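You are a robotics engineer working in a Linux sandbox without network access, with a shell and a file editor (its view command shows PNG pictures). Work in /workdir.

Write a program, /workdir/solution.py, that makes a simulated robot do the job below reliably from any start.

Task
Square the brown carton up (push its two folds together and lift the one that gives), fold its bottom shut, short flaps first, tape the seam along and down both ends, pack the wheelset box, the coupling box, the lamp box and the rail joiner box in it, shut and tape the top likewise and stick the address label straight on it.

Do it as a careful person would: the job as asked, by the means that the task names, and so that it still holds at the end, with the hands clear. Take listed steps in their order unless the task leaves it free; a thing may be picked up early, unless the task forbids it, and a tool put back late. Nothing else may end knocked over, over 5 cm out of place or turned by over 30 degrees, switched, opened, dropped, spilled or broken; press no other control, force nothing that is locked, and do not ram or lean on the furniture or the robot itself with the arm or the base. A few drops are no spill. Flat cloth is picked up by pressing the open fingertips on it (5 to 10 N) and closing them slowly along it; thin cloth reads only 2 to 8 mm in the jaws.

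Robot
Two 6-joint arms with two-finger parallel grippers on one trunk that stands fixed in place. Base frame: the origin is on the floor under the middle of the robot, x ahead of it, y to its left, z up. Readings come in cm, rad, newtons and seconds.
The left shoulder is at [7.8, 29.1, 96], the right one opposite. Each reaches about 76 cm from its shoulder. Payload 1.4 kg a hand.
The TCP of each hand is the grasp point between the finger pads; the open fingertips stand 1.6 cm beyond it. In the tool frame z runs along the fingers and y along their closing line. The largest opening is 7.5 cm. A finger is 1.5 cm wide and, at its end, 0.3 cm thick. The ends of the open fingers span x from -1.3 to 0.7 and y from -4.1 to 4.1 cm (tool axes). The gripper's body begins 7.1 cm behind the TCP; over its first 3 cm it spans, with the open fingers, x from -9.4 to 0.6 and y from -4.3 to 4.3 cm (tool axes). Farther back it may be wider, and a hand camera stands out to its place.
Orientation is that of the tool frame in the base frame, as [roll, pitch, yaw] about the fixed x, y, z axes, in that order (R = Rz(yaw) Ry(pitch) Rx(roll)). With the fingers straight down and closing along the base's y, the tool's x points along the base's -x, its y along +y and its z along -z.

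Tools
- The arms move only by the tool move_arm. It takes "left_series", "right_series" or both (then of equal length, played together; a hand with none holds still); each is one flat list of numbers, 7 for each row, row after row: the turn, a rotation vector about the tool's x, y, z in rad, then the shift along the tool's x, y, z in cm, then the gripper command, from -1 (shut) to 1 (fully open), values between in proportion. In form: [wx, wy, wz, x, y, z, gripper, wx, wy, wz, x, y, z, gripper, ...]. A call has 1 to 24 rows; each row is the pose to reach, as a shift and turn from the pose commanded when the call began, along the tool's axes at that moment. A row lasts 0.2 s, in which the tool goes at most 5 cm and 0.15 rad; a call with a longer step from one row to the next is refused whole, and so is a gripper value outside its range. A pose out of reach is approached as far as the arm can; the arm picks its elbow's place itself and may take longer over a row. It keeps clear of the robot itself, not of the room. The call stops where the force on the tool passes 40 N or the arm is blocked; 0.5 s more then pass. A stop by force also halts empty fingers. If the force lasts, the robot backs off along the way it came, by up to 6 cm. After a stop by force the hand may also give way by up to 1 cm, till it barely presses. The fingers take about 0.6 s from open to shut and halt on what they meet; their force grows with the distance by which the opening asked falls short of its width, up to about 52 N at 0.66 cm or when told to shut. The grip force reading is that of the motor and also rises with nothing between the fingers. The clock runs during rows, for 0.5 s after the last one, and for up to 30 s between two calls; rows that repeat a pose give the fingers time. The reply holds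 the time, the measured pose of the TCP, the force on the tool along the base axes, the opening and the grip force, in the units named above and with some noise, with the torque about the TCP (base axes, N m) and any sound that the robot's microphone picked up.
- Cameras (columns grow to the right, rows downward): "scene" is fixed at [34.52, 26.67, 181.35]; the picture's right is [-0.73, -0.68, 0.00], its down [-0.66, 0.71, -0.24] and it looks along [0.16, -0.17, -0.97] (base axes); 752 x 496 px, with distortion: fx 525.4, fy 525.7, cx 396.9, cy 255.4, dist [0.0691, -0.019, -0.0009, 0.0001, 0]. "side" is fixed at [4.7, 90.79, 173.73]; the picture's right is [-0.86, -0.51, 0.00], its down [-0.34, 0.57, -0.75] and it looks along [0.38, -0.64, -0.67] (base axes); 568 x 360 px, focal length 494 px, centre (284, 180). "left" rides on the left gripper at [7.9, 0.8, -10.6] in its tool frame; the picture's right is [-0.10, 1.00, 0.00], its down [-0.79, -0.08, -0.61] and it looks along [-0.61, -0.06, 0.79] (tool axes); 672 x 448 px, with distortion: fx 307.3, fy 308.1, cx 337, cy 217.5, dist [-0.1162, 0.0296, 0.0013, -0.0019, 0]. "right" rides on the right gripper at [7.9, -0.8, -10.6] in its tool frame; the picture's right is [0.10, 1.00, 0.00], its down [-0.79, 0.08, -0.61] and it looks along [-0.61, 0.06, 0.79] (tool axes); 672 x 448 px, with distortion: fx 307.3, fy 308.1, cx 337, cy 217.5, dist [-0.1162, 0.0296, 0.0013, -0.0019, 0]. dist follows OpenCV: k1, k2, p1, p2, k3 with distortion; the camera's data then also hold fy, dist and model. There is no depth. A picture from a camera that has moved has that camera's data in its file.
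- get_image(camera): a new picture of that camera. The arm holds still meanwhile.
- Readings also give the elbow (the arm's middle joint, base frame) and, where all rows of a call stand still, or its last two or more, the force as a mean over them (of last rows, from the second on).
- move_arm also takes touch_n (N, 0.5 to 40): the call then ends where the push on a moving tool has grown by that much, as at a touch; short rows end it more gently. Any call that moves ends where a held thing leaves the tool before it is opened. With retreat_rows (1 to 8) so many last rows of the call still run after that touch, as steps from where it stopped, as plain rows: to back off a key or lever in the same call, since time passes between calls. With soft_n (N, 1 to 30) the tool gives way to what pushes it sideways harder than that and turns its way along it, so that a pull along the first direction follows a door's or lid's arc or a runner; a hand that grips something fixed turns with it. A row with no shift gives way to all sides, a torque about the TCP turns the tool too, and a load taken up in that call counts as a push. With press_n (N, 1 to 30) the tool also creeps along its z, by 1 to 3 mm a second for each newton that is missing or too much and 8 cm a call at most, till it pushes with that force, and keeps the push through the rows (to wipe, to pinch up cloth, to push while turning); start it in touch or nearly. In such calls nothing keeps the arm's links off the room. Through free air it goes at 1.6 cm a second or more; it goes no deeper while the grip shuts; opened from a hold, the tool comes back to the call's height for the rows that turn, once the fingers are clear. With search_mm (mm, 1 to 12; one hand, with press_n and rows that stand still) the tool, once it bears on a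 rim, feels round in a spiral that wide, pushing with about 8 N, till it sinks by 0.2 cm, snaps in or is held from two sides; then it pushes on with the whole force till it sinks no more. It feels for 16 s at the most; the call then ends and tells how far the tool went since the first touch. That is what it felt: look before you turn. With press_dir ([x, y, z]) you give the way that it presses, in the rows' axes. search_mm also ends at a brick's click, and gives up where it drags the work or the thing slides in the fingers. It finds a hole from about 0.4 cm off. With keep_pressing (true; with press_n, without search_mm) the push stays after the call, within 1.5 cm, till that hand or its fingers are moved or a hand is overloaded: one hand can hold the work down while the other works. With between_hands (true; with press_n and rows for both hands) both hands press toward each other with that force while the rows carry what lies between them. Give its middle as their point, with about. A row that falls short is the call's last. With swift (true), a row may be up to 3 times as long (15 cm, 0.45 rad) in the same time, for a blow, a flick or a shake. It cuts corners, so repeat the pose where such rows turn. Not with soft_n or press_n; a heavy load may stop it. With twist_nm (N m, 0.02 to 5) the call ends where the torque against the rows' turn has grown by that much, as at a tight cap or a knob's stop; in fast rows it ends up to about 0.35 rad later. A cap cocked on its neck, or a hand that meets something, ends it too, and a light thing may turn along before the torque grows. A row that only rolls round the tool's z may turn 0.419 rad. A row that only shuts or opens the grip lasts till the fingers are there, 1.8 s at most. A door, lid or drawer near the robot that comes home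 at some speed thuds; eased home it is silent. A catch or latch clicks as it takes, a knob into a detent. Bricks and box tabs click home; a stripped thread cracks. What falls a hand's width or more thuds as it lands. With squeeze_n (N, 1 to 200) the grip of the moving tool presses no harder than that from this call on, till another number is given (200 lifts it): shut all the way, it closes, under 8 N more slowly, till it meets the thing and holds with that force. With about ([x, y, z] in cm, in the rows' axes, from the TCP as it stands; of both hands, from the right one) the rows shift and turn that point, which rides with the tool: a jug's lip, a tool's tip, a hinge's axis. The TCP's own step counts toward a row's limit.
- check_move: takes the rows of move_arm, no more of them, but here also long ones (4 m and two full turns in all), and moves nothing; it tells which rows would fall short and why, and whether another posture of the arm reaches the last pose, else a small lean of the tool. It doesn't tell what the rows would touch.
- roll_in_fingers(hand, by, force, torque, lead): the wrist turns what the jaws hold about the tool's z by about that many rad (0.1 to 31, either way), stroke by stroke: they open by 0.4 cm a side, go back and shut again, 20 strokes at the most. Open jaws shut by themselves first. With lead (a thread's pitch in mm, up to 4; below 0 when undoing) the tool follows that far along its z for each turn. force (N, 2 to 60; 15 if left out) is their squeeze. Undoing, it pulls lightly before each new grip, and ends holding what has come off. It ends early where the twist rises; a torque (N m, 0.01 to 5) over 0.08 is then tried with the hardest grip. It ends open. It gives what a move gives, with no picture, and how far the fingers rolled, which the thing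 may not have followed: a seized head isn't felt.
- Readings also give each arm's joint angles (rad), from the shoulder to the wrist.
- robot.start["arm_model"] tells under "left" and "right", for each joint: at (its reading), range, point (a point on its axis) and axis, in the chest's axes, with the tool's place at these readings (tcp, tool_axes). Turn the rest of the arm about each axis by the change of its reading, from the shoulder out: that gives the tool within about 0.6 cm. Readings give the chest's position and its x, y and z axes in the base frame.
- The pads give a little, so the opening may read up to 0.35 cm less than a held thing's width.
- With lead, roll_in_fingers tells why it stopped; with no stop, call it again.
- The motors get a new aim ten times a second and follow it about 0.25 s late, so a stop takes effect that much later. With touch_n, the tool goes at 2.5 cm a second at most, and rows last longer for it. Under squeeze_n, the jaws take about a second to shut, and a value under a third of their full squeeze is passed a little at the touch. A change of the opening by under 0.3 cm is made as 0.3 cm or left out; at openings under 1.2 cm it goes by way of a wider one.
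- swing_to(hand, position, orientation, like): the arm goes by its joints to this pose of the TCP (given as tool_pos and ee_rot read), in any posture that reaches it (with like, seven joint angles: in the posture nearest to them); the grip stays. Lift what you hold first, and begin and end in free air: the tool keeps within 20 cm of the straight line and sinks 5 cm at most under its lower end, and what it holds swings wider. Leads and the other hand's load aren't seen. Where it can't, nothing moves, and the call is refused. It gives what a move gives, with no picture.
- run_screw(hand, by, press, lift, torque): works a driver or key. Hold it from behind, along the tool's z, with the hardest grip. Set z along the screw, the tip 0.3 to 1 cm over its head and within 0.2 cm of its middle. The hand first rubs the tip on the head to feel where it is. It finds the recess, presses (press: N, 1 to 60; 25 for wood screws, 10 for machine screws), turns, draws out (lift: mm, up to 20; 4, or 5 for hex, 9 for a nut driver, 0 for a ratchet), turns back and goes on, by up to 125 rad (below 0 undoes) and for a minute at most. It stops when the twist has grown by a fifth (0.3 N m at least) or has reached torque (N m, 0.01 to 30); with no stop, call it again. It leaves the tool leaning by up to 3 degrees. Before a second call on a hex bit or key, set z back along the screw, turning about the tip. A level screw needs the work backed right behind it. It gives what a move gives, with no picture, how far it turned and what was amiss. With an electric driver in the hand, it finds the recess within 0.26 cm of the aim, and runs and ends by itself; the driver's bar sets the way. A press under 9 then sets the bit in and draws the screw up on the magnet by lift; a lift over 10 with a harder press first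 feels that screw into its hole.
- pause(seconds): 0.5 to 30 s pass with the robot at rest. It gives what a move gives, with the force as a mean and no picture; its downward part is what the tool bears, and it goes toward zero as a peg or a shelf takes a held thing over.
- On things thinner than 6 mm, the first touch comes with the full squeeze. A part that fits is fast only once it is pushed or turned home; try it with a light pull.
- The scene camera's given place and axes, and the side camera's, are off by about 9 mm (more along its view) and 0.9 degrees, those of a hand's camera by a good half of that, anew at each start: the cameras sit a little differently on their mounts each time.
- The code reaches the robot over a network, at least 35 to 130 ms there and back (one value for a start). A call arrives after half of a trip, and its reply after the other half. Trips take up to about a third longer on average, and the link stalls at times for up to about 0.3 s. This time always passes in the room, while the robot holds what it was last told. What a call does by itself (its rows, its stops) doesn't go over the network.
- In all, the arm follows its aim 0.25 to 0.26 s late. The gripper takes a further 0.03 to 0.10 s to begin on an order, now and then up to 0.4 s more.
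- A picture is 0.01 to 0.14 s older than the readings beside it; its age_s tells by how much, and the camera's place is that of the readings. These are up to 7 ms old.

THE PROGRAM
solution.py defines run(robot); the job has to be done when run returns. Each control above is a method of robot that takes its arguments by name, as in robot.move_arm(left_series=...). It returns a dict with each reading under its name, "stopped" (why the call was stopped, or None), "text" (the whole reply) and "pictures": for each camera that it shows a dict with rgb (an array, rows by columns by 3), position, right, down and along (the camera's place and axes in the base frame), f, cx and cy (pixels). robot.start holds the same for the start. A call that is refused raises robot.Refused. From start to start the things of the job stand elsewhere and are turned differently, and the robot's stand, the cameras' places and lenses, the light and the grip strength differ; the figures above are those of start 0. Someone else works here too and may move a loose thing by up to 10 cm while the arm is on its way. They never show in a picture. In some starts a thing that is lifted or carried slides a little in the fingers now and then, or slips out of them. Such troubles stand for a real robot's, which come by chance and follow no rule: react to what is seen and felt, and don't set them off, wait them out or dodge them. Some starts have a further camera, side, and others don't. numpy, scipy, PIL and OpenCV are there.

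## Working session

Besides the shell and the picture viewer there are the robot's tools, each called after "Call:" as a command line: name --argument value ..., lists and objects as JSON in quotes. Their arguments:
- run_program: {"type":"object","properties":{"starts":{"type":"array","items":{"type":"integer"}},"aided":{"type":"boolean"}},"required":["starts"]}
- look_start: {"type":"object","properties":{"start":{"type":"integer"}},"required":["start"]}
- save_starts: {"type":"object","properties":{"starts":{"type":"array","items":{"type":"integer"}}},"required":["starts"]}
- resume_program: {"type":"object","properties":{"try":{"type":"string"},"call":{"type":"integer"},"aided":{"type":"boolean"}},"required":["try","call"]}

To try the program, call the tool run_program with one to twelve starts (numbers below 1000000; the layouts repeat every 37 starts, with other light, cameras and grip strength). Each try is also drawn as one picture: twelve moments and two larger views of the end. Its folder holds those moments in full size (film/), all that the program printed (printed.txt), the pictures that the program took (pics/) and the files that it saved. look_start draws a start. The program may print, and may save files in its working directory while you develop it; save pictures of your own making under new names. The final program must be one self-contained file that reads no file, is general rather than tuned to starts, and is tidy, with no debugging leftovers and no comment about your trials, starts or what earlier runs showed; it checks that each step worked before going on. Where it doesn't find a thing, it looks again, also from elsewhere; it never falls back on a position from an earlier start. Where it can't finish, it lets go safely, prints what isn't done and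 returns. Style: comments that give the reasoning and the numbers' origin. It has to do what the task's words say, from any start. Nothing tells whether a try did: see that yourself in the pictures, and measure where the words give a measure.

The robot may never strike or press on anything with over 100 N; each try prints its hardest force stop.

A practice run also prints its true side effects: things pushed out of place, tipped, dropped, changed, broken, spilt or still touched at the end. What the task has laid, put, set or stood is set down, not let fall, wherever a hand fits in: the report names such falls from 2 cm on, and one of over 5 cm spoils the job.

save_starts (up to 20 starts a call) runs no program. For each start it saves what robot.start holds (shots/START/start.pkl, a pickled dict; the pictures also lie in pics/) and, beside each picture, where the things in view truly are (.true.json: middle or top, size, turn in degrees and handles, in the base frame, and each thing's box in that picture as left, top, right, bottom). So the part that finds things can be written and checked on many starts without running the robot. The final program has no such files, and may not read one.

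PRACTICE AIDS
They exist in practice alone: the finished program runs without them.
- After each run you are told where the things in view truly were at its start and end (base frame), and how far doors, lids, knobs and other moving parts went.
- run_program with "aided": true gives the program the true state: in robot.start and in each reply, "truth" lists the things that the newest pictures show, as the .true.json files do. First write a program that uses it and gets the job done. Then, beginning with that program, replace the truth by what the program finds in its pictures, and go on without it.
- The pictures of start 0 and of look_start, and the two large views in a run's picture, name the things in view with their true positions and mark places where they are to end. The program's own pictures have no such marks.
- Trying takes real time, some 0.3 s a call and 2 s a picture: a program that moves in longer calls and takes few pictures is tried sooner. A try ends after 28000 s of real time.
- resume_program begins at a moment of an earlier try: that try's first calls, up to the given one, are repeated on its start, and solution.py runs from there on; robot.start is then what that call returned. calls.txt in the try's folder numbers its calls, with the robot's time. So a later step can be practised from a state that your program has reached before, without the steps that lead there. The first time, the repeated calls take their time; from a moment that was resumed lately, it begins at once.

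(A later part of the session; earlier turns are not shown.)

View /workdir/v/m0.png

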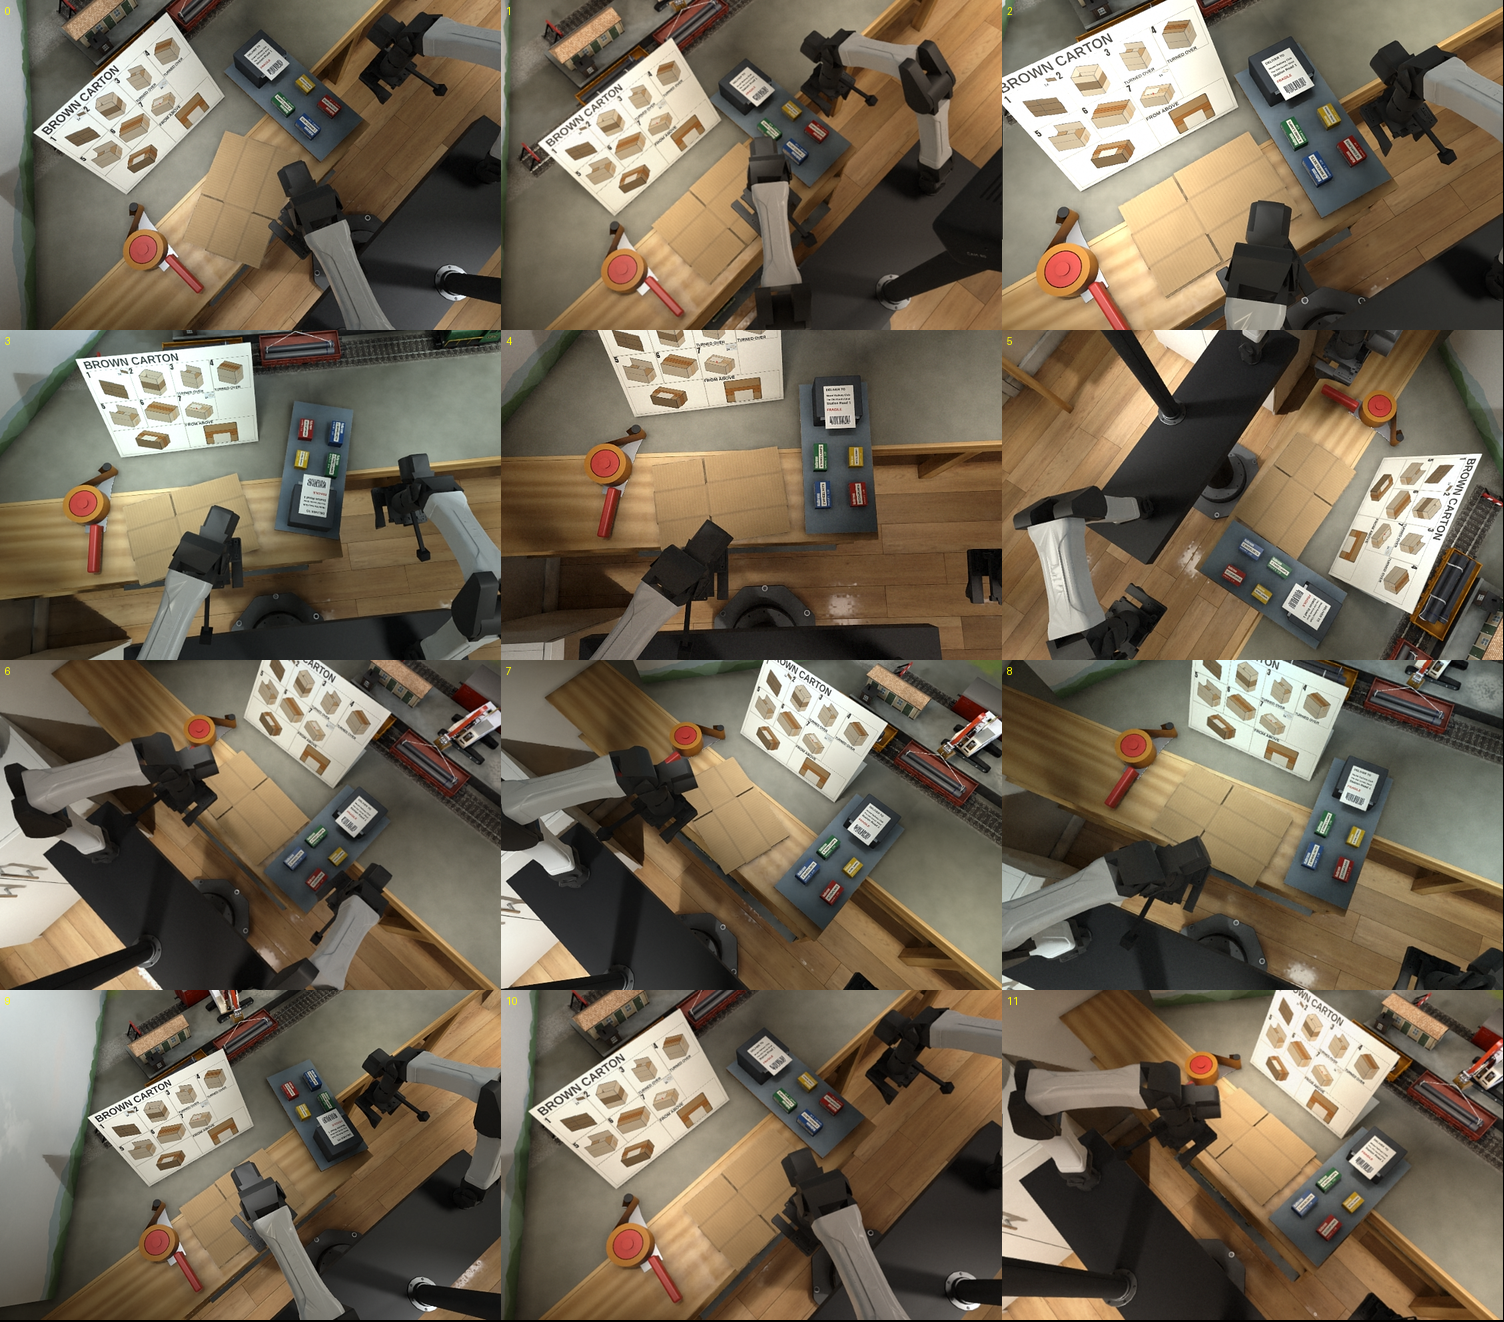

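View /workdir/v/m1.png

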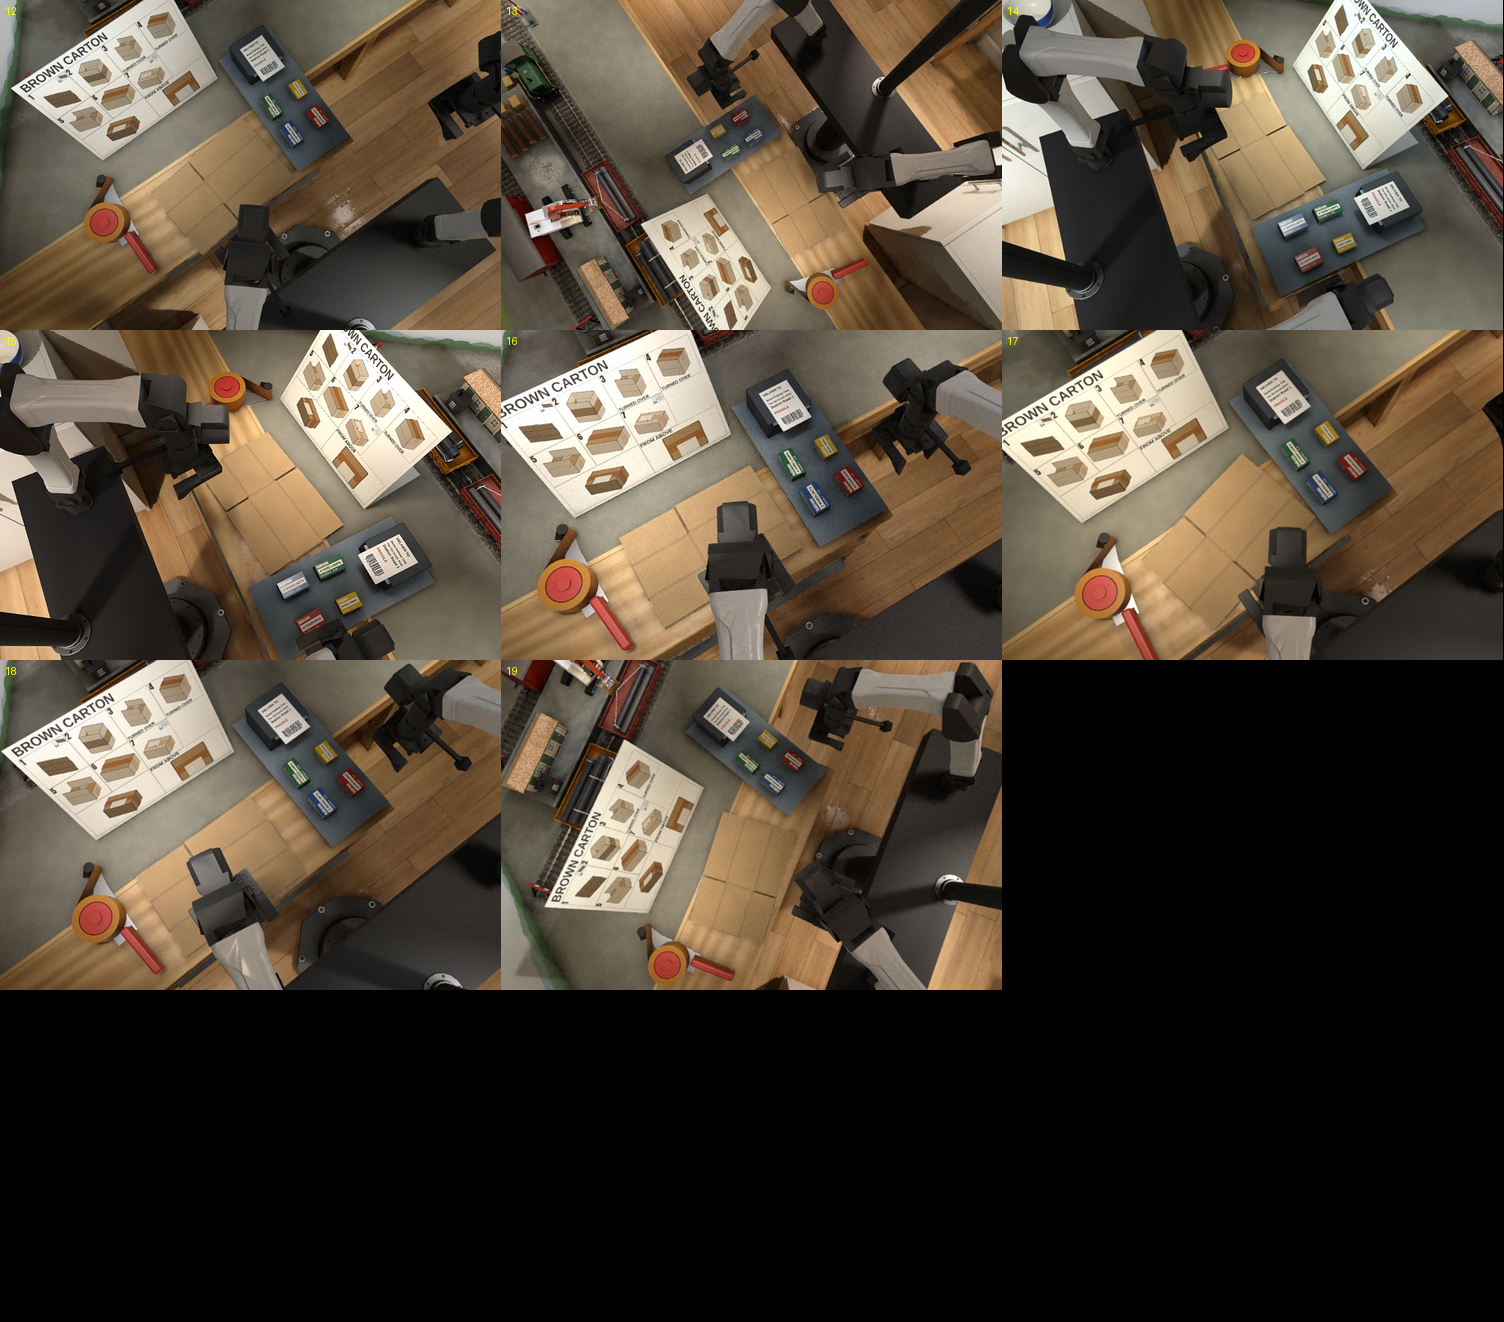

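```bash
cd /workdir; cat > tab.py <<'E'
import json,glob,pickle,os
names=set()
for s in range(37):
    T={}
    for f in glob.glob(f'shots/{s}/pics/*.true.json'):
        for t in json.load(open(f))['things']: T[t['name']]=t
    names|=set(T)
    d=pickle.load(open(f'shots/{s}/start.pkl','rb'))
    def g(n):
        t=T.get(n)
        return '-' if not t else f"{t['centre']} {t.get('yaw')}"
    print(s,'C',g('brown carton'),'B',g('spares board'),'L',g('address label'),'side' in d['pictures'],d['chest position'][2], T['brown carton']['size'], [round(x) for x in d['pictures']['scene']['position']], d['pictures']['scene']['rgb'].shape[:2], round(d['pictures']['scene']['f']))
print(names)
E
python3 tab.py
```

```text
0 C [48.3, 27.5, 80.2] -67.0 B [62.0, -12.9, 80.7] -92.0 L [73.0, -13.2, 88.9] -92.0 True 96.02 [21.0, 9.1, 0.4] [35, 27, 181] (496, 752) 525
1 C [43.0, 20.5, 80.2] -90.0 B [51.0, -17.5, 80.7] -90.0 L [62.0, -17.5, 88.9] -90.0 True 96.01 [21.0, 9.1, 0.4] [9, 34, 207] (496, 752) 684
2 C [50.9, 20.3, 80.2] -89.0 B [56.7, -17.7, 80.7] -92.0 L [67.7, -18.0, 88.9] -92.0 True 95.99 [21.0, 9.1, 0.4] [26, 13, 178] (496, 752) 652
3 C [44.9, 33.0, 80.2] -79.0 B [60.8, -13.0, 80.7] 75.0 L [50.1, -10.1, 88.9] 75.0 True 95.99 [21.0, 9.1, 0.4] [27, 9, 183] (496, 752) 526
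4 C [49.7, 16.8, 80.2] -83.0 B - L [72.0, -22.5, 88.9] -90.0 True 96.0 [21.0, 9.1, 0.4] [34, -3, 186] (496, 752) 593
5 C [43.0, 7.3, 80.2] -93.0 B [51.0, -27.5, 80.7] -90.0 L [62.0, -27.5, 88.9] -90.0 True 95.99 [21.0, 9.1, 0.4] [44, -21, 184] (496, 752) 478
6 C [48.5, 18.4, 80.2] -94.0 B [56.0, -17.5, 80.7] -90.0 L [67.0, -17.5, 88.9] -90.0 True 96.0 [21.0, 9.1, 0.4] [28, -14, 179] (496, 752) 442
7 C [52.4, 20.8, 80.2] -105.0 B - L [73.7, -22.6, 88.9] -90.0 True 96.01 [21.0, 9.1, 0.4] [25, -23, 183] (496, 752) 506
8 C [50.4, 17.5, 80.2] -97.0 B - L [72.0, -22.5, 88.9] -90.0 True 96.0 [21.0, 9.1, 0.4] [29, -11, 184] (496, 752) 530Traceback (most recent call last):
  File "/workdir/tab.py", line 12, in <module>
    print(s,'C',g('brown carton'),'B',g('spares board'),'L',g('address label'),'side' in d['pictures'],d['chest position'][2], T['brown carton']['size'], [round(x) for x in d['pictures']['scene']['position']], d['pictures']['scene']['rgb'].shape[:2], round(d['pictures']['scene']['f']))
                                                                                                                               ~^^^^^^^^^^^^^^^^
KeyError: 'brown carton'
```

```bash
cd /workdir; sed -i "s/T\['brown carton'\]\['size'\], //" tab.py; python3 tab.py; cat shots/9/pics/000_scene.true.json | head -c 1500
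```

```text
0 C [48.3, 27.5, 80.2] -67.0 B [62.0, -12.9, 80.7] -92.0 L [73.0, -13.2, 88.9] -92.0 True 96.02 [35, 27, 181] (496, 752) 525
1 C [43.0, 20.5, 80.2] -90.0 B [51.0, -17.5, 80.7] -90.0 L [62.0, -17.5, 88.9] -90.0 True 96.01 [9, 34, 207] (496, 752) 684
2 C [50.9, 20.3, 80.2] -89.0 B [56.7, -17.7, 80.7] -92.0 L [67.7, -18.0, 88.9] -92.0 True 95.99 [26, 13, 178] (496, 752) 652
3 C [44.9, 33.0, 80.2] -79.0 B [60.8, -13.0, 80.7] 75.0 L [50.1, -10.1, 88.9] 75.0 True 95.99 [27, 9, 183] (496, 752) 526
4 C [49.7, 16.8, 80.2] -83.0 B - L [72.0, -22.5, 88.9] -90.0 True 96.0 [34, -3, 186] (496, 752) 593
5 C [43.0, 7.3, 80.2] -93.0 B [51.0, -27.5, 80.7] -90.0 L [62.0, -27.5, 88.9] -90.0 True 95.99 [44, -21, 184] (496, 752) 478
6 C [48.5, 18.4, 80.2] -94.0 B [56.0, -17.5, 80.7] -90.0 L [67.0, -17.5, 88.9] -90.0 True 96.0 [28, -14, 179] (496, 752) 442
7 C [52.4, 20.8, 80.2] -105.0 B - L [73.7, -22.6, 88.9] -90.0 True 96.01 [25, -23, 183] (496, 752) 506
8 C [50.4, 17.5, 80.2] -97.0 B - L [72.0, -22.5, 88.9] -90.0 True 96.0 [29, -11, 184] (496, 752) 530
9 C - B [58.7, -17.8, 80.7] 78.0 L [47.9, -15.4, 88.9] 78.0 True 96.01 [27, 30, 180] (496, 752) 449
10 C [48.4, 25.7, 80.2] -92.0 B [63.4, -12.5, 80.7] -91.0 L [74.4, -12.6, 88.9] -91.0 True 95.99 [29, 33, 180] (496, 752) 535
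11 C [48.0, 15.5, 80.2] -90.0 B - L [67.0, -22.5, 88.9] -90.0 True 96.01 [19, -29, 180] (496, 752) 516
12 C [49.0, 14.6, 80.2] -84.0 B - L [72.0, -22.5, 88.9] -90.0 True 96.01 [35, 4, 186] (496, 752) 535
13 C [46.4, 23.3, 80.2] -94.0 B [56.0, -17.5, 80.7] -90.0 L [67.0, -17.5, 88.9] -90.0 True 96.0 [52, 9, 182] (496, 752) 399
14 C - B [57.6, -12.3, 80.7] -89.0 L [68.6, -12.2, 88.9] -89.0 True 96.01 [30, -27, 177] (496, 752) 540
15 C - B [56.0, -17.5, 80.7] -90.0 L [67.0, -17.5, 88.9] -90.0 True 95.99 [33, -24, 177] (496, 752) 569
16 C [48.7, 25.3, 80.2] -89.0 B [56.0, -12.5, 80.7] -90.0 L [67.0, -12.5, 88.9] -90.0 True 96.0 [23, 19, 179] (496, 752) 667
17 C [47.0, 18.9, 80.2] -78.0 B - L [67.0, -17.5, 88.9] -90.0 True 96.0 [29, 15, 186] (496, 752) 684
18 C - B [56.0, -12.5, 80.7] -90.0 L [67.0, -12.5, 88.9] -90.0 True 96.01 [28, 21, 182] (496, 752) 614
19 C [51.4, 27.1, 80.2] -85.0 B [63.5, -18.0, 80.7] -107.0 L [74.1, -21.2, 88.9] -107.0 True 96.0 [48, 12, 184] (496, 752) 496
20 C [45.2, 13.0, 80.2] -92.0 B - L [67.7, -28.8, 88.9] -93.0 True 96.0 [19, -14, 183] (496, 752) 550
21 C [51.7, 28.0, 80.2] -98.0 B [62.2, -8.2, 80.7] -93.0 L [73.2, -8.8, 88.9] -93.0 True 95.98 [31, -18, 181] (496, 752) 512
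22 C [48.1, 21.7, 80.2] -108.0 B - L [69.6, -18.1, 88.9] -91.0 True 95.98 [63, -10, 185] (496, 752) 550
23 C - B [56.0, -12.5, 80.7] -90.0 L [67.0, -12.5, 88.9] -90.0 True 96.01 [30, 10, 184] (496, 752) 684
24 C - B - L [62.0, -27.5, 88.9] -90.0 True 95.99 [19, -26, 181] (496, 752) 642
25 C [50.3, 10.7, 80.2] -99.0 B - L [74.0, -27.8, 88.9] -90.0 True 96.01 [17, -19, 220] (496, 752) 684
26 C - B [56.0, -27.5, 80.7] -90.0 L [67.0, -27.5, 88.9] -90.0 True 95.99 [33, 13, 177] (496, 752) 607
27 C [49.9, 22.5, 80.2] -95.0 B [56.0, -17.5, 80.7] -90.0 L [67.0, -17.5, 88.9] -90.0 True 96.01 [26, 7, 179] (496, 752) 684
28 C [48.7, 25.8, 80.2] -80.0 B [61.0, -12.5, 80.7] -90.0 L [72.0, -12.5, 88.9] -90.0 True 96.0 [27, -11, 182] (496, 752) 489
29 C [50.0, 12.7, 80.2] -91.0 B - L [67.0, -22.5, 88.9] -90.0 True 96.0 [21, 10, 180] (496, 752) 616
30 C [45.5, 17.5, 80.2] -86.0 B - L [62.0, -17.5, 88.9] -90.0 True 96.0 [47, -20, 185] (496, 752) 588
31 C [48.0, 20.5, 80.2] -90.0 B [56.0, -17.5, 80.7] -90.0 L [67.0, -17.5, 88.9] -90.0 True 96.0 [28, 9, 179] (496, 752) 680
32 C [43.0, 15.5, 80.2] -90.0 B - L [62.0, -22.5, 88.9] -90.0 True 95.98 [20, -3, 181] (496, 752) 530
33 C [48.0, 25.5, 80.2] -90.0 B [56.0, -12.5, 80.7] -90.0 L [67.0, -12.5, 88.9] -90.0 True 96.0 [79, -1, 176] (496, 752) 585
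34 C [48.0, 20.5, 80.2] -90.0 B - L [67.0, -17.5, 88.9] -90.0 True 95.99 [24, -25, 182] (496, 752) 517
35 C [43.0, 15.5, 80.2] -90.0 B - L [62.0, -22.5, 88.9] -90.0 True 95.99 [53, -15, 185] (496, 752) 490
36 C - B [56.0, -12.5, 80.7] -90.0 L [67.0, -12.5, 88.9] -90.0 True 96.01 [26, -22, 177] (496, 752) 505
{'brown carton', 'brown carton front top flap', 'brown carton inside', 'red tape gun', 'brown carton left top flap', 'brown carton left wall', 'lamp box', 'spares board', 'brown carton front bottom flap', 'rail joiner box', 'brown carton back top flap', 'brown carton right top flap', 'brown carton back wall', 'label feeder', 'wheelset box', 'address label', 'brown carton left bottom flap', 'brown carton right wall', 'coupling box', 'brown carton right bottom flap', 'brown carton back bottom flap'}
{"time_s": 0.0, "things": [{"name": "wheelset box", "centre": [68.4, -24.8, 83.1], "size": [7.0, 4.0, 3.4], "yaw": 168.0, "tilt": 0, "foot_top_z": [81.4, 84.8], "box": [454, 118, 484, 154]}, {"name": "brown carton inside", "top": [44.6, 31.4, 87.6], "size": [19.8, 13.3], "yaw": -92.0}, {"name": "coupling box", "centre": [70.5, -15.6, 82.6], "size": [6.2, 4.2, 2.4], "yaw": 170.0, "tilt": 0, "foot_top_z": [81.4, 83.8], "box": [421, 137, 449, 168]}, {"name": "lamp box", "centre": [58.4, -22.6, 82.8], "size": [7.2, 3.6, 2.8], "yaw": 166.0, "tilt": 0, "foot_top_z": [81.4, 84.2], "box": [475, 152, 504, 185]}, {"name": "rail joiner box", "centre": [60.6, -13.5, 82.7], "size": [5.2, 3.6, 2.6], "yaw": 166.0, "tilt": 0, "foot_top_z": [81.4, 84.0], "box": [443, 170, 467, 198]}, {"name": "address label", "centre": [47.9, -15.4, 88.9], "size": [7.6, 11.4, 0.0], "yaw": 78.0, "tilt": 0, "foot_top_z": [88.8, 89.0], "box": [474, 178, 531, 234]}, {"name": "label feeder", "centre": [45.4, -14.9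, 85.1], "size": [12.0, 11.8, 7.5], "yaw": 78.0, "tilt": 0, "foot_top_z": [81.4, 88.9], "box": [469, 185, 546, 259]}, {"name": "spares board", "centre": [58.7, -17.8, 80.7], "size": [19.0, 42.0, 1.4], "yaw": 78.0, "tilt": 0, "foot_top_z": [80.0, 81.4], "box": [399, 103, 555, 273]}, {"name": "brown carton back bottom flap", "centre": [39.9, 17.0, 81.1], "handles": [[37.0, 13.7, 81.1]], "moves": "turns", "axis": [-0.03, -1.0, 0.0], "pivot": [43.6, 16.9, 81.1], "now": 0.0, "shut_open": [90.0, 0.0], "box": [3
```

```bash
cd /workdir; cat > tab2.py <<'E'
import json,glob,pickle,os
for s in range(37):
    T={}
    for f in glob.glob(f'shots/{s}/pics/*.true.json'):
        for t in json.load(open(f))['things']: T[t['name']]=t
    d=pickle.load(open(f'shots/{s}/start.pkl','rb'))
    t=T.get('red tape gun')
    print(s,t and {k:v for k,v in t.items() if k not in('name','box')}, [round(x) for x in d['left_tool_pos']],[round(x) for x in d['right_tool_pos']], T['brown carton inside']['top'],T['brown carton inside']['yaw'])
T={}
for f in glob.glob(f'shots/1/pics/*.true.json')+glob.glob(f'shots/31/pics/*.true.json'):
    for t in json.load(open(f))['things']: T[(f.split('/')[1],t['name'])]=t
for k,t in sorted(T.items()): 
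    if k[0]=='31': print(k,{a:b for a,b in t.items() if a not in('name','box')})
E
python3 tab2.py
```

```text
0 None [29, 17, 103] [40, -30, 88] [44.7, 25.9, 87.6] -67.0
1 None [25, 10, 103] [40, -30, 88] [39.0, 20.5, 87.6] -90.0
2 None [25, 11, 103] [40, -30, 88] [46.9, 20.3, 87.6] -89.0
3 None [29, 17, 103] [40, -30, 88] [41.0, 32.2, 87.6] -79.0
4 None [26, 10, 103] [26, -46, 103] [45.8, 16.3, 87.6] -83.0
5 {'centre': [46.3, 36.6, 82.9], 'size': [30.7, 12.5, 5.8], 'yaw': 1.0, 'tilt': 0, 'foot_top_z': [80.0, 85.8], 'handles': [[37.0, 34.7, 82.9]]} [31, 30, 103] [23, -50, 103] [39.0, 7.6, 87.6] -93.0
6 None [29, 17, 103] [40, -30, 88] [44.5, 18.7, 87.6] -94.0
7 None [29, 16, 103] [26, -46, 103] [48.6, 21.8, 87.6] -105.0
8 None [26, 9, 103] [26, -46, 103] [46.5, 18.0, 87.6] -97.0
9 None [32, 23, 103] [40, -30, 88] [44.6, 31.4, 87.6] -92.0
10 None [28, 18, 103] [40, -30, 88] [44.4, 25.9, 87.6] -92.0
11 None [26, 10, 103] [26, -47, 103] [44.0, 15.5, 87.6] -90.0
12 None [26, 9, 103] [25, -47, 103] [45.1, 14.2, 87.6] -84.0
13 None [29, 17, 103] [40, -30, 88] [42.4, 23.6, 87.6] -94.0
14 None [29, 16, 103] [40, -30, 88] [42.6, 24.0, 87.6] -83.0
15 None [30, 16, 103] [40, -30, 88] [45.5, 17.8, 87.6] -82.0
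16 None [29, 17, 103] [40, -30, 88] [44.7, 25.3, 87.6] -89.0
17 None [25, 11, 103] [27, -45, 103] [43.1, 18.1, 87.6] -78.0
18 None [31, 25, 103] [40, -30, 88] [43.0, 30.4, 87.6] -92.0
19 None [29, 16, 103] [40, -30, 88] [47.5, 26.7, 87.6] -85.0
20 {'centre': [51.0, 36.2, 82.9], 'size': [30.7, 12.5, 5.8], 'yaw': 4.0, 'tilt': 0, 'foot_top_z': [80.0, 85.8], 'handles': [[41.8, 33.8, 82.9]]} [31, 30, 103] [24, -48, 103] [41.2, 13.1, 87.6] -92.0
21 None [31, 25, 103] [40, -30, 88] [47.7, 28.5, 87.6] -98.0
22 None [29, 18, 103] [27, -44, 103] [44.4, 22.9, 87.6] -108.0
23 None [29, 16, 103] [40, -30, 88] [44.1, 27.1, 87.6] -85.0
24 None [26, 9, 103] [23, -49, 103] [39.0, 10.5, 87.6] -90.0
25 {'centre': [56.4, 31.2, 82.9], 'size': [30.7, 12.5, 5.8], 'yaw': 0.0, 'tilt': 0, 'foot_top_z': [80.0, 85.8], 'handles': [[47.0, 29.5, 82.9]]} [31, 30, 103] [24, -49, 103] [46.4, 11.3, 87.6] -99.0
26 None [26, 9, 103] [32, -23, 103] [43.4, 9.6, 87.6] -84.0
27 None [25, 11, 103] [40, -30, 88] [46.0, 22.9, 87.6] -95.0
28 None [32, 23, 103] [40, -30, 88] [44.8, 25.1, 87.6] -80.0
29 {'centre': [51.6, 41.4, 82.9], 'size': [30.7, 12.5, 5.8], 'yaw': -7.0, 'tilt': 0, 'foot_top_z': [80.0, 85.8], 'handles': [[42.1, 40.9, 82.9]]} [31, 30, 103] [25, -47, 103] [46.0, 12.7, 87.6] -91.0
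30 None [25, 12, 103] [26, -45, 103] [41.6, 17.2, 87.6] -86.0
31 None [25, 10, 103] [40, -30, 88] [44.0, 20.5, 87.6] -90.0
32 {'centre': [46.0, 37.5, 82.9], 'size': [30.7, 12.5, 5.8], 'yaw': 0.0, 'tilt': 0, 'foot_top_z': [80.0, 85.8], 'handles': [[36.6, 35.8, 82.9]]} [31, 30, 103] [25, -47, 103] [39.0, 15.5, 87.6] -90.0
33 None [33, 22, 103] [40, -30, 88] [44.0, 25.5, 87.6] -90.0
34 None [29, 16, 103] [27, -45, 103] [44.0, 20.5, 87.6] -90.0
35 None [25, 11, 103] [25, -47, 103] [39.0, 15.5, 87.6] -90.0
36 None [32, 24, 103] [40, -30, 88] [44.0, 25.5, 87.6] -90.0
('31', 'address label') {'centre': [67.0, -17.5, 88.9], 'size': [7.6, 11.4, 0.0], 'yaw': -90.0, 'tilt': 0, 'foot_top_z': [88.8, 89.0]}
('31', 'brown carton') {'centre': [48.0, 20.5, 80.2], 'size': [21.0, 9.1, 0.4], 'yaw': -90.0, 'tilt': 0, 'foot_top_z': [80.0, 80.3]}
('31', 'brown carton back bottom flap') {'centre': [39.7, 6.0, 81.1], 'handles': [[36.9, 2.6, 81.1]], 'moves': 'turns', 'axis': [0.0, -1.0, 0.0], 'pivot': [43.4, 6.0, 81.1], 'now': 0.0, 'shut_open': [90.0, 0.0]}
('31', 'brown carton back wall') {'centre': [48.0, 6.0, 81.1], 'moves': 'turns', 'axis': [-1.0, 0.0, 0.0], 'pivot': [48.0, -4.5, 80.9], 'now': 178.0, 'shut_open': [90.0, 0.0]}
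('31', 'brown carton front bottom flap') {'centre': [39.7, 20.5, 80.2], 'handles': [[36.9, 23.9, 80.2]], 'moves': 'turns', 'axis': [0.0, 1.0, 0.0], 'pivot': [43.4, 20.5, 80.2], 'now': 0.0, 'shut_open': [90.0, 0.0]}
('31', 'brown carton inside') {'top': [44.0, 20.5, 87.6], 'size': [19.8, 13.3], 'yaw': -90.0}
('31', 'brown carton left bottom flap') {'centre': [40.1, 23.8, 80.8], 'handles': [[37.3, 21.4, 80.9]], 'moves': 'turns', 'axis': [0.0, -1.0, 0.03], 'pivot': [43.8, 23.8, 80.8], 'now': 0.0, 'shut_open': [90.0, 0.0]}
('31', 'brown carton left wall') {'centre': [48.0, 23.8, 80.8], 'moves': 'turns', 'axis': [-1.0, 0.0, 0.0], 'pivot': [48.0, 16.5, 80.9], 'now': 2.0, 'shut_open': [90.0, 0.0]}
('31', 'brown carton right bottom flap') {'centre': [40.1, 2.7, 80.4], 'handles': [[37.3, 5.1, 80.3]], 'moves': 'turns', 'axis': [0.0, 1.0, -0.03], 'pivot': [43.8, 2.7, 80.4], 'now': -0.0, 'shut_open': [90.0, 0.0]}
('31', 'brown carton right wall') {'centre': [48.0, 2.7, 80.4], 'moves': 'turns', 'axis': [-1.0, 0.0, 0.0], 'pivot': [48.0, 10.0, 80.3], 'now': 2.0, 'shut_open': [90.0, 0.0]}
('31', 'coupling box') {'centre': [44.9, -22.1, 82.6], 'size': [6.2, 4.2, 2.4], 'yaw': 2.0, 'tilt': 0, 'foot_top_z': [81.4, 83.8]}
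('31', 'label feeder') {'centre': [69.6, -17.5, 85.1], 'size': [12.0, 11.8, 7.5], 'yaw': -90.0, 'tilt': 0, 'foot_top_z': [81.4, 88.9]}
('31', 'lamp box') {'centre': [55.3, -12.7, 82.8], 'size': [7.2, 3.6, 2.8], 'yaw': -2.0, 'tilt': 0, 'foot_top_z': [81.4, 84.2]}
('31', 'rail joiner box') {'centre': [55.0, -22.1, 82.7], 'size': [5.2, 3.6, 2.6], 'yaw': -2.0, 'tilt': 0, 'foot_top_z': [81.4, 84.0]}
('31', 'spares board') {'centre': [56.0, -17.5, 80.7], 'size': [19.0, 42.0, 1.4], 'yaw': -90.0, 'tilt': 0, 'foot_top_z': [80.0, 81.4]}
('31', 'wheelset box') {'centre': [45.0, -12.7, 83.1], 'size': [7.0, 4.0, 3.4], 'yaw': 0.0, 'tilt': 0, 'foot_top_z': [81.4, 84.8]}
```

```bash
cd /workdir; cat > util.py <<'E'
import numpy as np, cv2, json, glob, pickle
from PIL import Image
def load(s): return pickle.load(open(f'/workdir/shots/{s}/start.pkl','rb'))
def truth(s):
    T={}
    for f in glob.glob(f'/workdir/shots/{s}/pics/*.true.json'):
        for t in json.load(open(f))['things']: T[t['name']]=t
    return T
def loadpic(path):
    p=json.load(open(path.replace('.png','.json')))
    p={k:(np.array(v) if isinstance(v,list) else v) for k,v in p.items()}
    p['rgb']=np.array(Image.open(path).convert('RGB'))
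    return p
def project(p,X):
    X=np.asarray(X,float)
    d=X-p['position']
    z=d@p['along']; x=d@p['right']/z; y=d@p['down']/z
    k=p.get('dist')
    if k is not None:
        r2=x*x+y*y; g=1+k[0]*r2+k[1]*r2*r2+k[4]*r2**3
        x,y=x*g+2*k[2]*x*y+k[3]*(r2+2*x*x), y*g+k[2]*(r2+2*y*y)+2*k[3]*x*y
    return np.stack([p['f']*x+p['cx'],p.get('fy',p['f'])*y+p['cy']],-1)
def ray(p,uv):
    uv=np.asarray(uv,float)
    xd=(uv[...,0]-p['cx'])/p['f']; yd=(uv[...,1]-p['cy'])/p.get('fy',p['f'])
    x,y=xd,yd
    k=p.get('dist')
    if k is not None:
        for _ in range(20):
            r2=x*x+y*y; g=1+k[0]*r2+k[1]*r2*r2+k[4]*r2**3
            x,y=(xd-2*k[2]*x*y-k[3]*(r2+2*x*x))/g,(yd-k[2]*(r2+2*y*y)-2*k[3]*x*y)/g
    return x[...,None]*p['right']+y[...,None]*p['down']+p['along']
def onz(p,uv,z):
    r=ray(p,uv); return p['position']+r*((z-p['position'][2])/r[...,2])[...,None]
def top(p,z,x0=25,x1=90,y0=-45,y1=70,s=10,grid=True):
    xs=x1-np.arange(int((x1-x0)*s))/s; ys=y1-np.arange(int((y1-y0)*s))/s
    X=np.stack(list(np.meshgrid(xs,ys,indexing='ij'))+[np.full((len(xs),len(ys)),z)],-1)
    uv=project(p,X).astype(np.float32)
    im=cv2.remap(p['rgb'],uv[...,0],uv[...,1],cv2.INTER_CUBIC)
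    if grid:
        for x in range(int(np.ceil(x0/10))*10,int(x1),10):
            r=int((x1-x)*s); im[r,::4]=(0,255,255); cv2.putText(im,str(x),(0,r),0,.45,(0,255,255))
        for y in range(int(np.ceil(y0/10))*10,int(y1),10):
            c=int((y1-y)*s); im[::4,c]=(0,255,255); cv2.putText(im,str(y),(c,12),0,.45,(0,255,255))
    return im
def save(im,name): Image.fromarray(im).save('/workdir/v/'+name+'.png')
E
python3 -c "
from util import *
a=top(load(31)['pictures']['scene'],80.,s=9,x0=20,x1=95)
b=top(load(5)['pictures']['scene'],80.,s=9,x0=20,x1=95)
save(np.vstack([a,b]),'a')
"
```

```text
Traceback (most recent call last):
  File "<string>", line 3, in <module>
    a=top(load(31)['pictures']['scene'],80.,s=9,x0=20,x1=95)
  File "/workdir/util.py", line 42, in top
    r=int((x1-x)*s); im[r,::4]=(0,255,255); cv2.putText(im,str(x),(0,r),0,.45,(0,255,255))
                     ~~^^^^^^^
IndexError: index 675 is out of bounds for axis 0 with size 675
```

View /workdir/v/a.png

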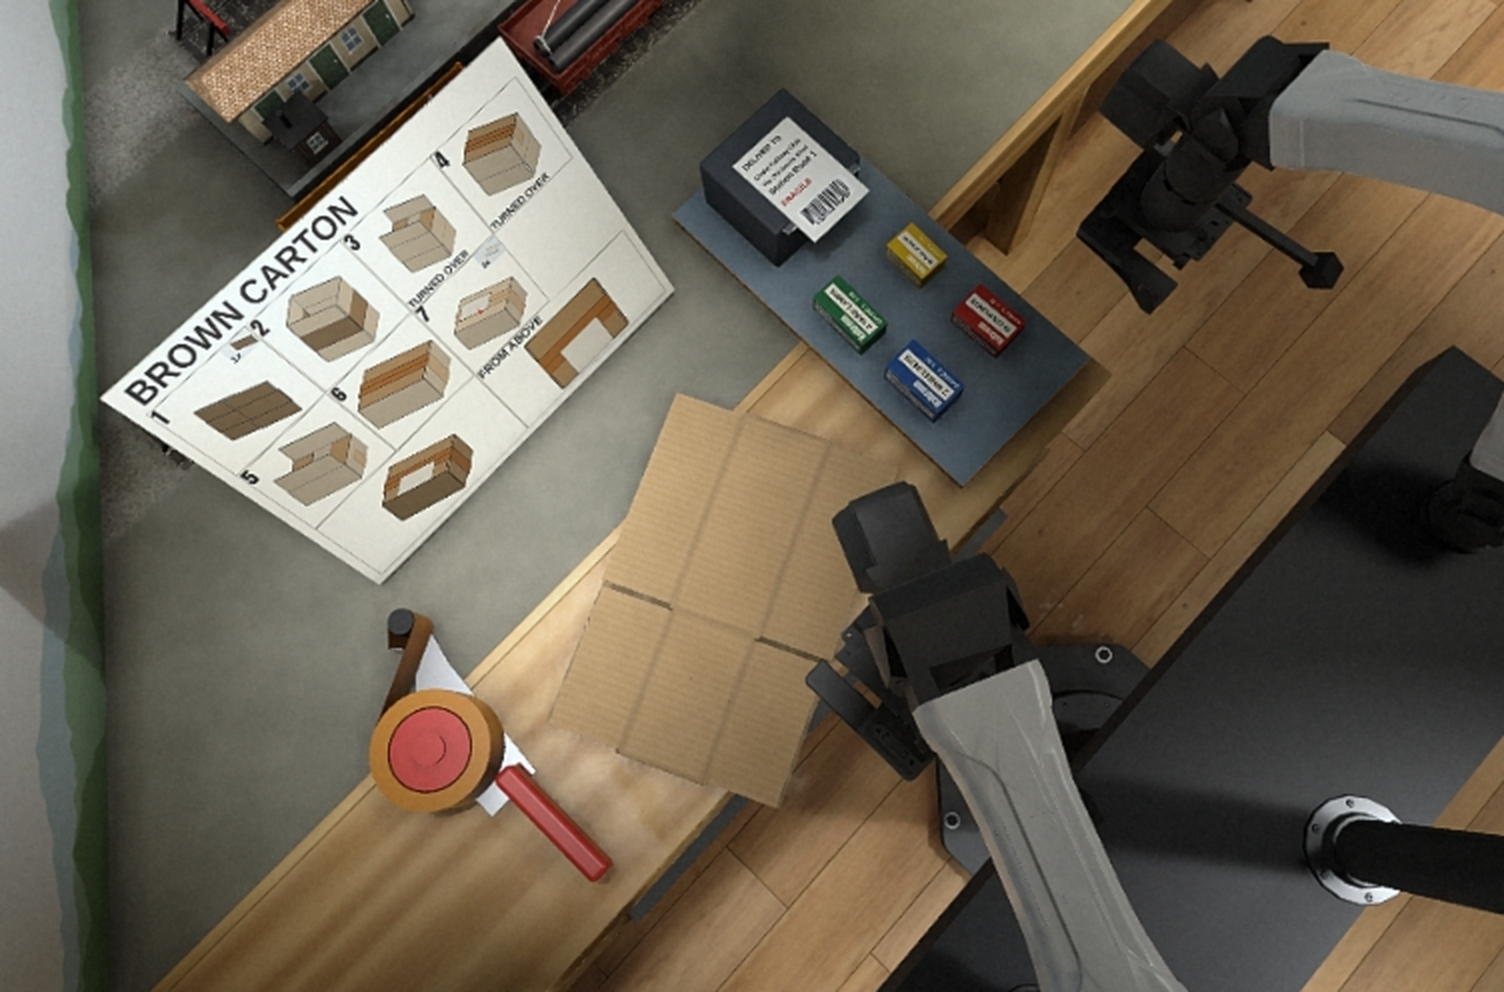

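```bash
cd /workdir; sed -i 's/r=int((x1-x)\*s); im/r=min(int((x1-x)*s),im.shape[0]-1); im/; s/c=int((y1-y)\*s); im/c=min(int((y1-y)*s),im.shape[1]-1); im/' util.py; python3 -c "
from util import *
a=top(load(31)['pictures']['scene'],80.,s=8,x0=20,x1=95)
b=top(load(5)['pictures']['scene'],80.,s=8,x0=20,x1=95)
save(np.vstack([a,b]),'a')
" && echo ok
```

```text
ok
```

View /workdir/v/a.png

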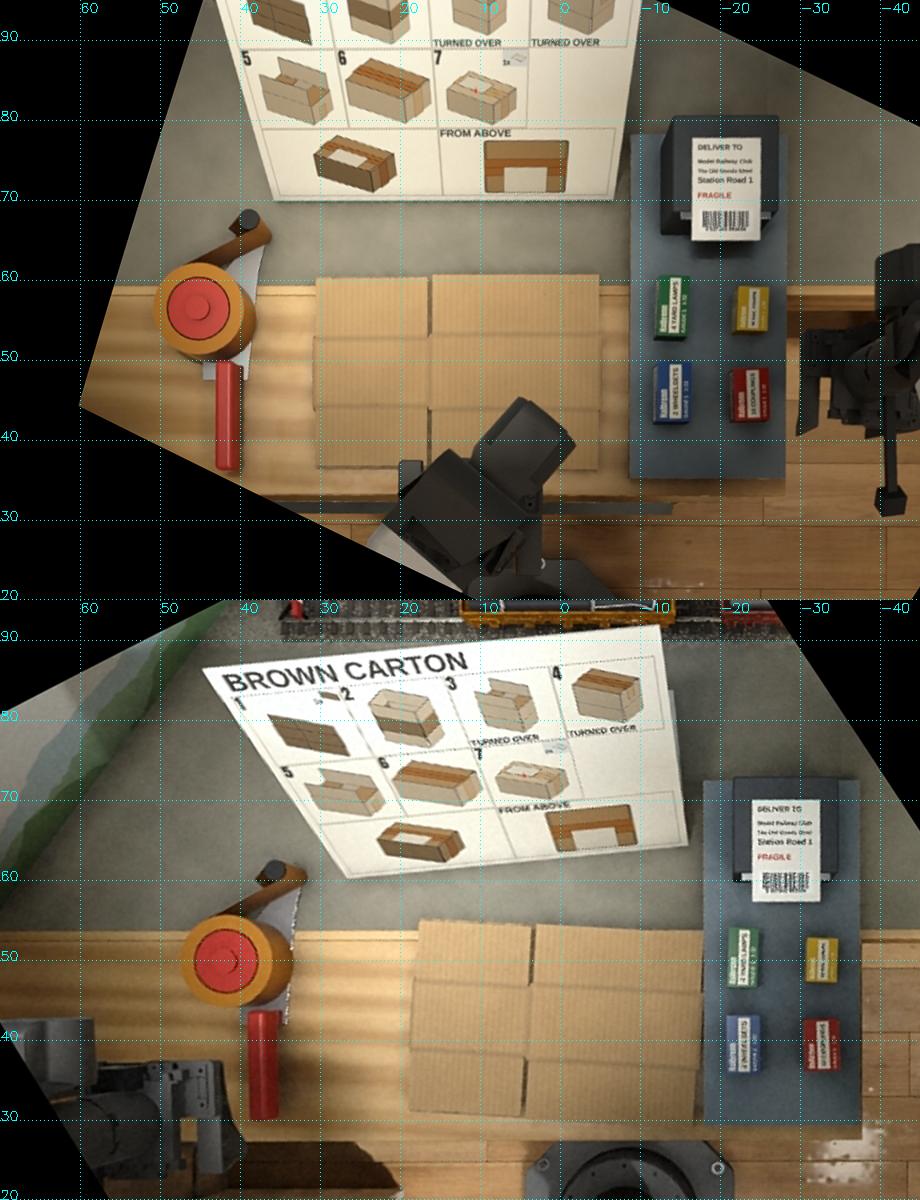

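```bash
cd /workdir; cat > kin.py <<'E'
import numpy as np
from scipy.spatial.transform import Rotation as Rot
def rv(v): return Rot.from_rotvec(v).as_matrix()
def lg(R): return Rot.from_matrix(R).as_rotvec()
def unit(v): v=np.asarray(v,float); return v/np.linalg.norm(v)
J=[0,1,3,4,5,6]
def rodr(a,t):
    K=np.array([[0,-a[2],a[1]],[a[2],0,-a[0]],[-a[1],a[0],0]])
    return np.eye(3)+np.sin(t)*K+(1-np.cos(t))*K@K
class Kin:
    def __init__(s,m,chest):
        s.q0=np.array(m['at'])[J]; s.lo,s.hi=np.array(m['range'])[J].T
        s.pt=np.array(m['point'])[J]+chest; s.ax=np.array([unit(a) for a in np.array(m['axis'])[J]])
        s.p0=np.array(m['tcp'])+chest
        u,_,vt=np.linalg.svd(np.array(m['tool_axes']).T); s.R0=u@vt
    def fk(s,q,full=False):
        R=np.eye(3); t=np.zeros(3); P=[];A=[]
        for i in range(6):
            P.append(R@s.pt[i]+t); A.append(R@s.ax[i])
            Ri=rodr(s.ax[i],q[i]-s.q0[i])
            t=R@(s.pt[i]-Ri@s.pt[i])+t; R=R@Ri
        p=R@s.p0+t
        return (p,R@s.R0,np.array(P),np.array(A)) if full else (p,R@s.R0)
    def ik(s,p,R,q,n=60):
        q=np.array(q,float)
        for _ in range(n):
            pp,RR,P,A=s.fk(q,True)
            e=np.r_[p-pp,20*lg(R@RR.T)]
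            if np.linalg.norm(e)<1e-2: break
            Jm=np.vstack([np.cross(A,pp-P).T,20*A.T])
            d=Jm.T@np.linalg.solve(Jm@Jm.T+1.0*np.eye(6),e)
            q=np.clip(q+d*min(1,.4/np.abs(d).max()),s.lo,s.hi)
        return q,np.linalg.norm(e)
    def best(s,p,R,tries=6,seed=0):
        rng=np.random.default_rng(seed); out=None
        for i in range(tries):
            q=np.array([0,.5,1.5,.5,1.57,0]) if i==0 else s.lo+(s.hi-s.lo)*(.2+.6*rng.random(6))
            q,e=s.ik(np.array(p,float),R,q)
            if out is None or e<out[1]: out=(q,e)
            if e<.05: break
        return out
def frame(z,y):
    z=unit(z); y=np.asarray(y,float); y=unit(y-z*(y@z)); return np.column_stack([np.cross(y,z),y,z])
def frame_x(z,x):
    z=unit(z); x=np.asarray(x,float); x=unit(x-z*(x@z)); return np.column_stack([x,np.cross(z,x),z])
E
cat > solution.py <<'E'
import os, sys
import numpy as np
from scipy.spatial.transform import Rotation as Rot
def rv(v): return Rot.from_rotvec(v).as_matrix()
def lg(R): return Rot.from_matrix(R).as_rotvec()
def unit(v): v=np.asarray(v,float); return v/np.linalg.norm(v)
def frame_x(z,x):
    z=unit(z); x=np.asarray(x,float); x=unit(x-z*(x@z)); return np.column_stack([x,np.cross(z,x),z])
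def run(robot):
    print(os.getcwd(), os.listdir('.'), os.path.exists('/workdir/kin.py'), [a for a in dir(robot) if not a.startswith('_')])
    r=robot.start
    cmd={h:[np.array(r[h+'_tool_pos']),Rot.from_euler('xyz',r[h+'_ee_rot']).as_matrix()] for h in('left','right')}
    def go(h,p,R,g=1,show=False):
        p0,R0=cmd[h]; p=np.array(p,float)
        d=R0.T@(p-p0); w=lg(R0.T@R)
        n=int(max(np.linalg.norm(d)/3,np.linalg.norm(w)/.12))+1
        rows=[x for i in range(1,n+1) for x in [*(w*i/n),*(d*i/n),g]]
        r=robot.move_arm(**{h+'_series':[float(x) for x in rows]})
        cmd[h]=[p,R]
        Rm=Rot.from_euler('xyz',r[h+'_ee_rot']).as_matrix()
        print(h,p,'err',np.round(r[h+'_tool_pos']-p,2),np.round(np.degrees(lg(Rm@R.T)),1),r['stopped'],r[h+'_ft_force'],r['t'],list(r['pictures']))
        if show: print(r['text'], r.keys())
        return r
    D=frame_x([0,0,-1],[-1,0,0])
    go('left',[35,36,103],D,show=True)
    r=robot.get_image(camera='left'); print(r['text'],r.keys())
    go('left',[45,38,98],D); robot.get_image(camera='left')
    go('left',[52,38,93],D); robot.get_image(camera='left')
    go('left',[52,28,90],frame_x([0,1,-1],[0,-1,0])); robot.get_image(camera='left')
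    go('left',[55,27,86],frame_x([0,1,-1],[0,-1,0])); robot.get_image(camera='left')
    go('left',[52,38,98],D)
    go('left',[53,48,90],frame_x([0,-1,-1.5],[0,1,0])); robot.get_image(camera='left')
    go('left',[45,45,100],D)
    go('right',[40,-28,100],D); robot.get_image(camera='right')
    go('right',[52,-28,95],D); robot.get_image(camera='right')
    go('right',[50,-28,90],frame_x([1,0,-.6],[0,0,-1])); robot.get_image(camera='right')
    print(robot.check_move(right_series=[0,0,0,0,0,50,1])['text'])
    robot.get_image(camera='scene')
E
```

```text
(no output)
```

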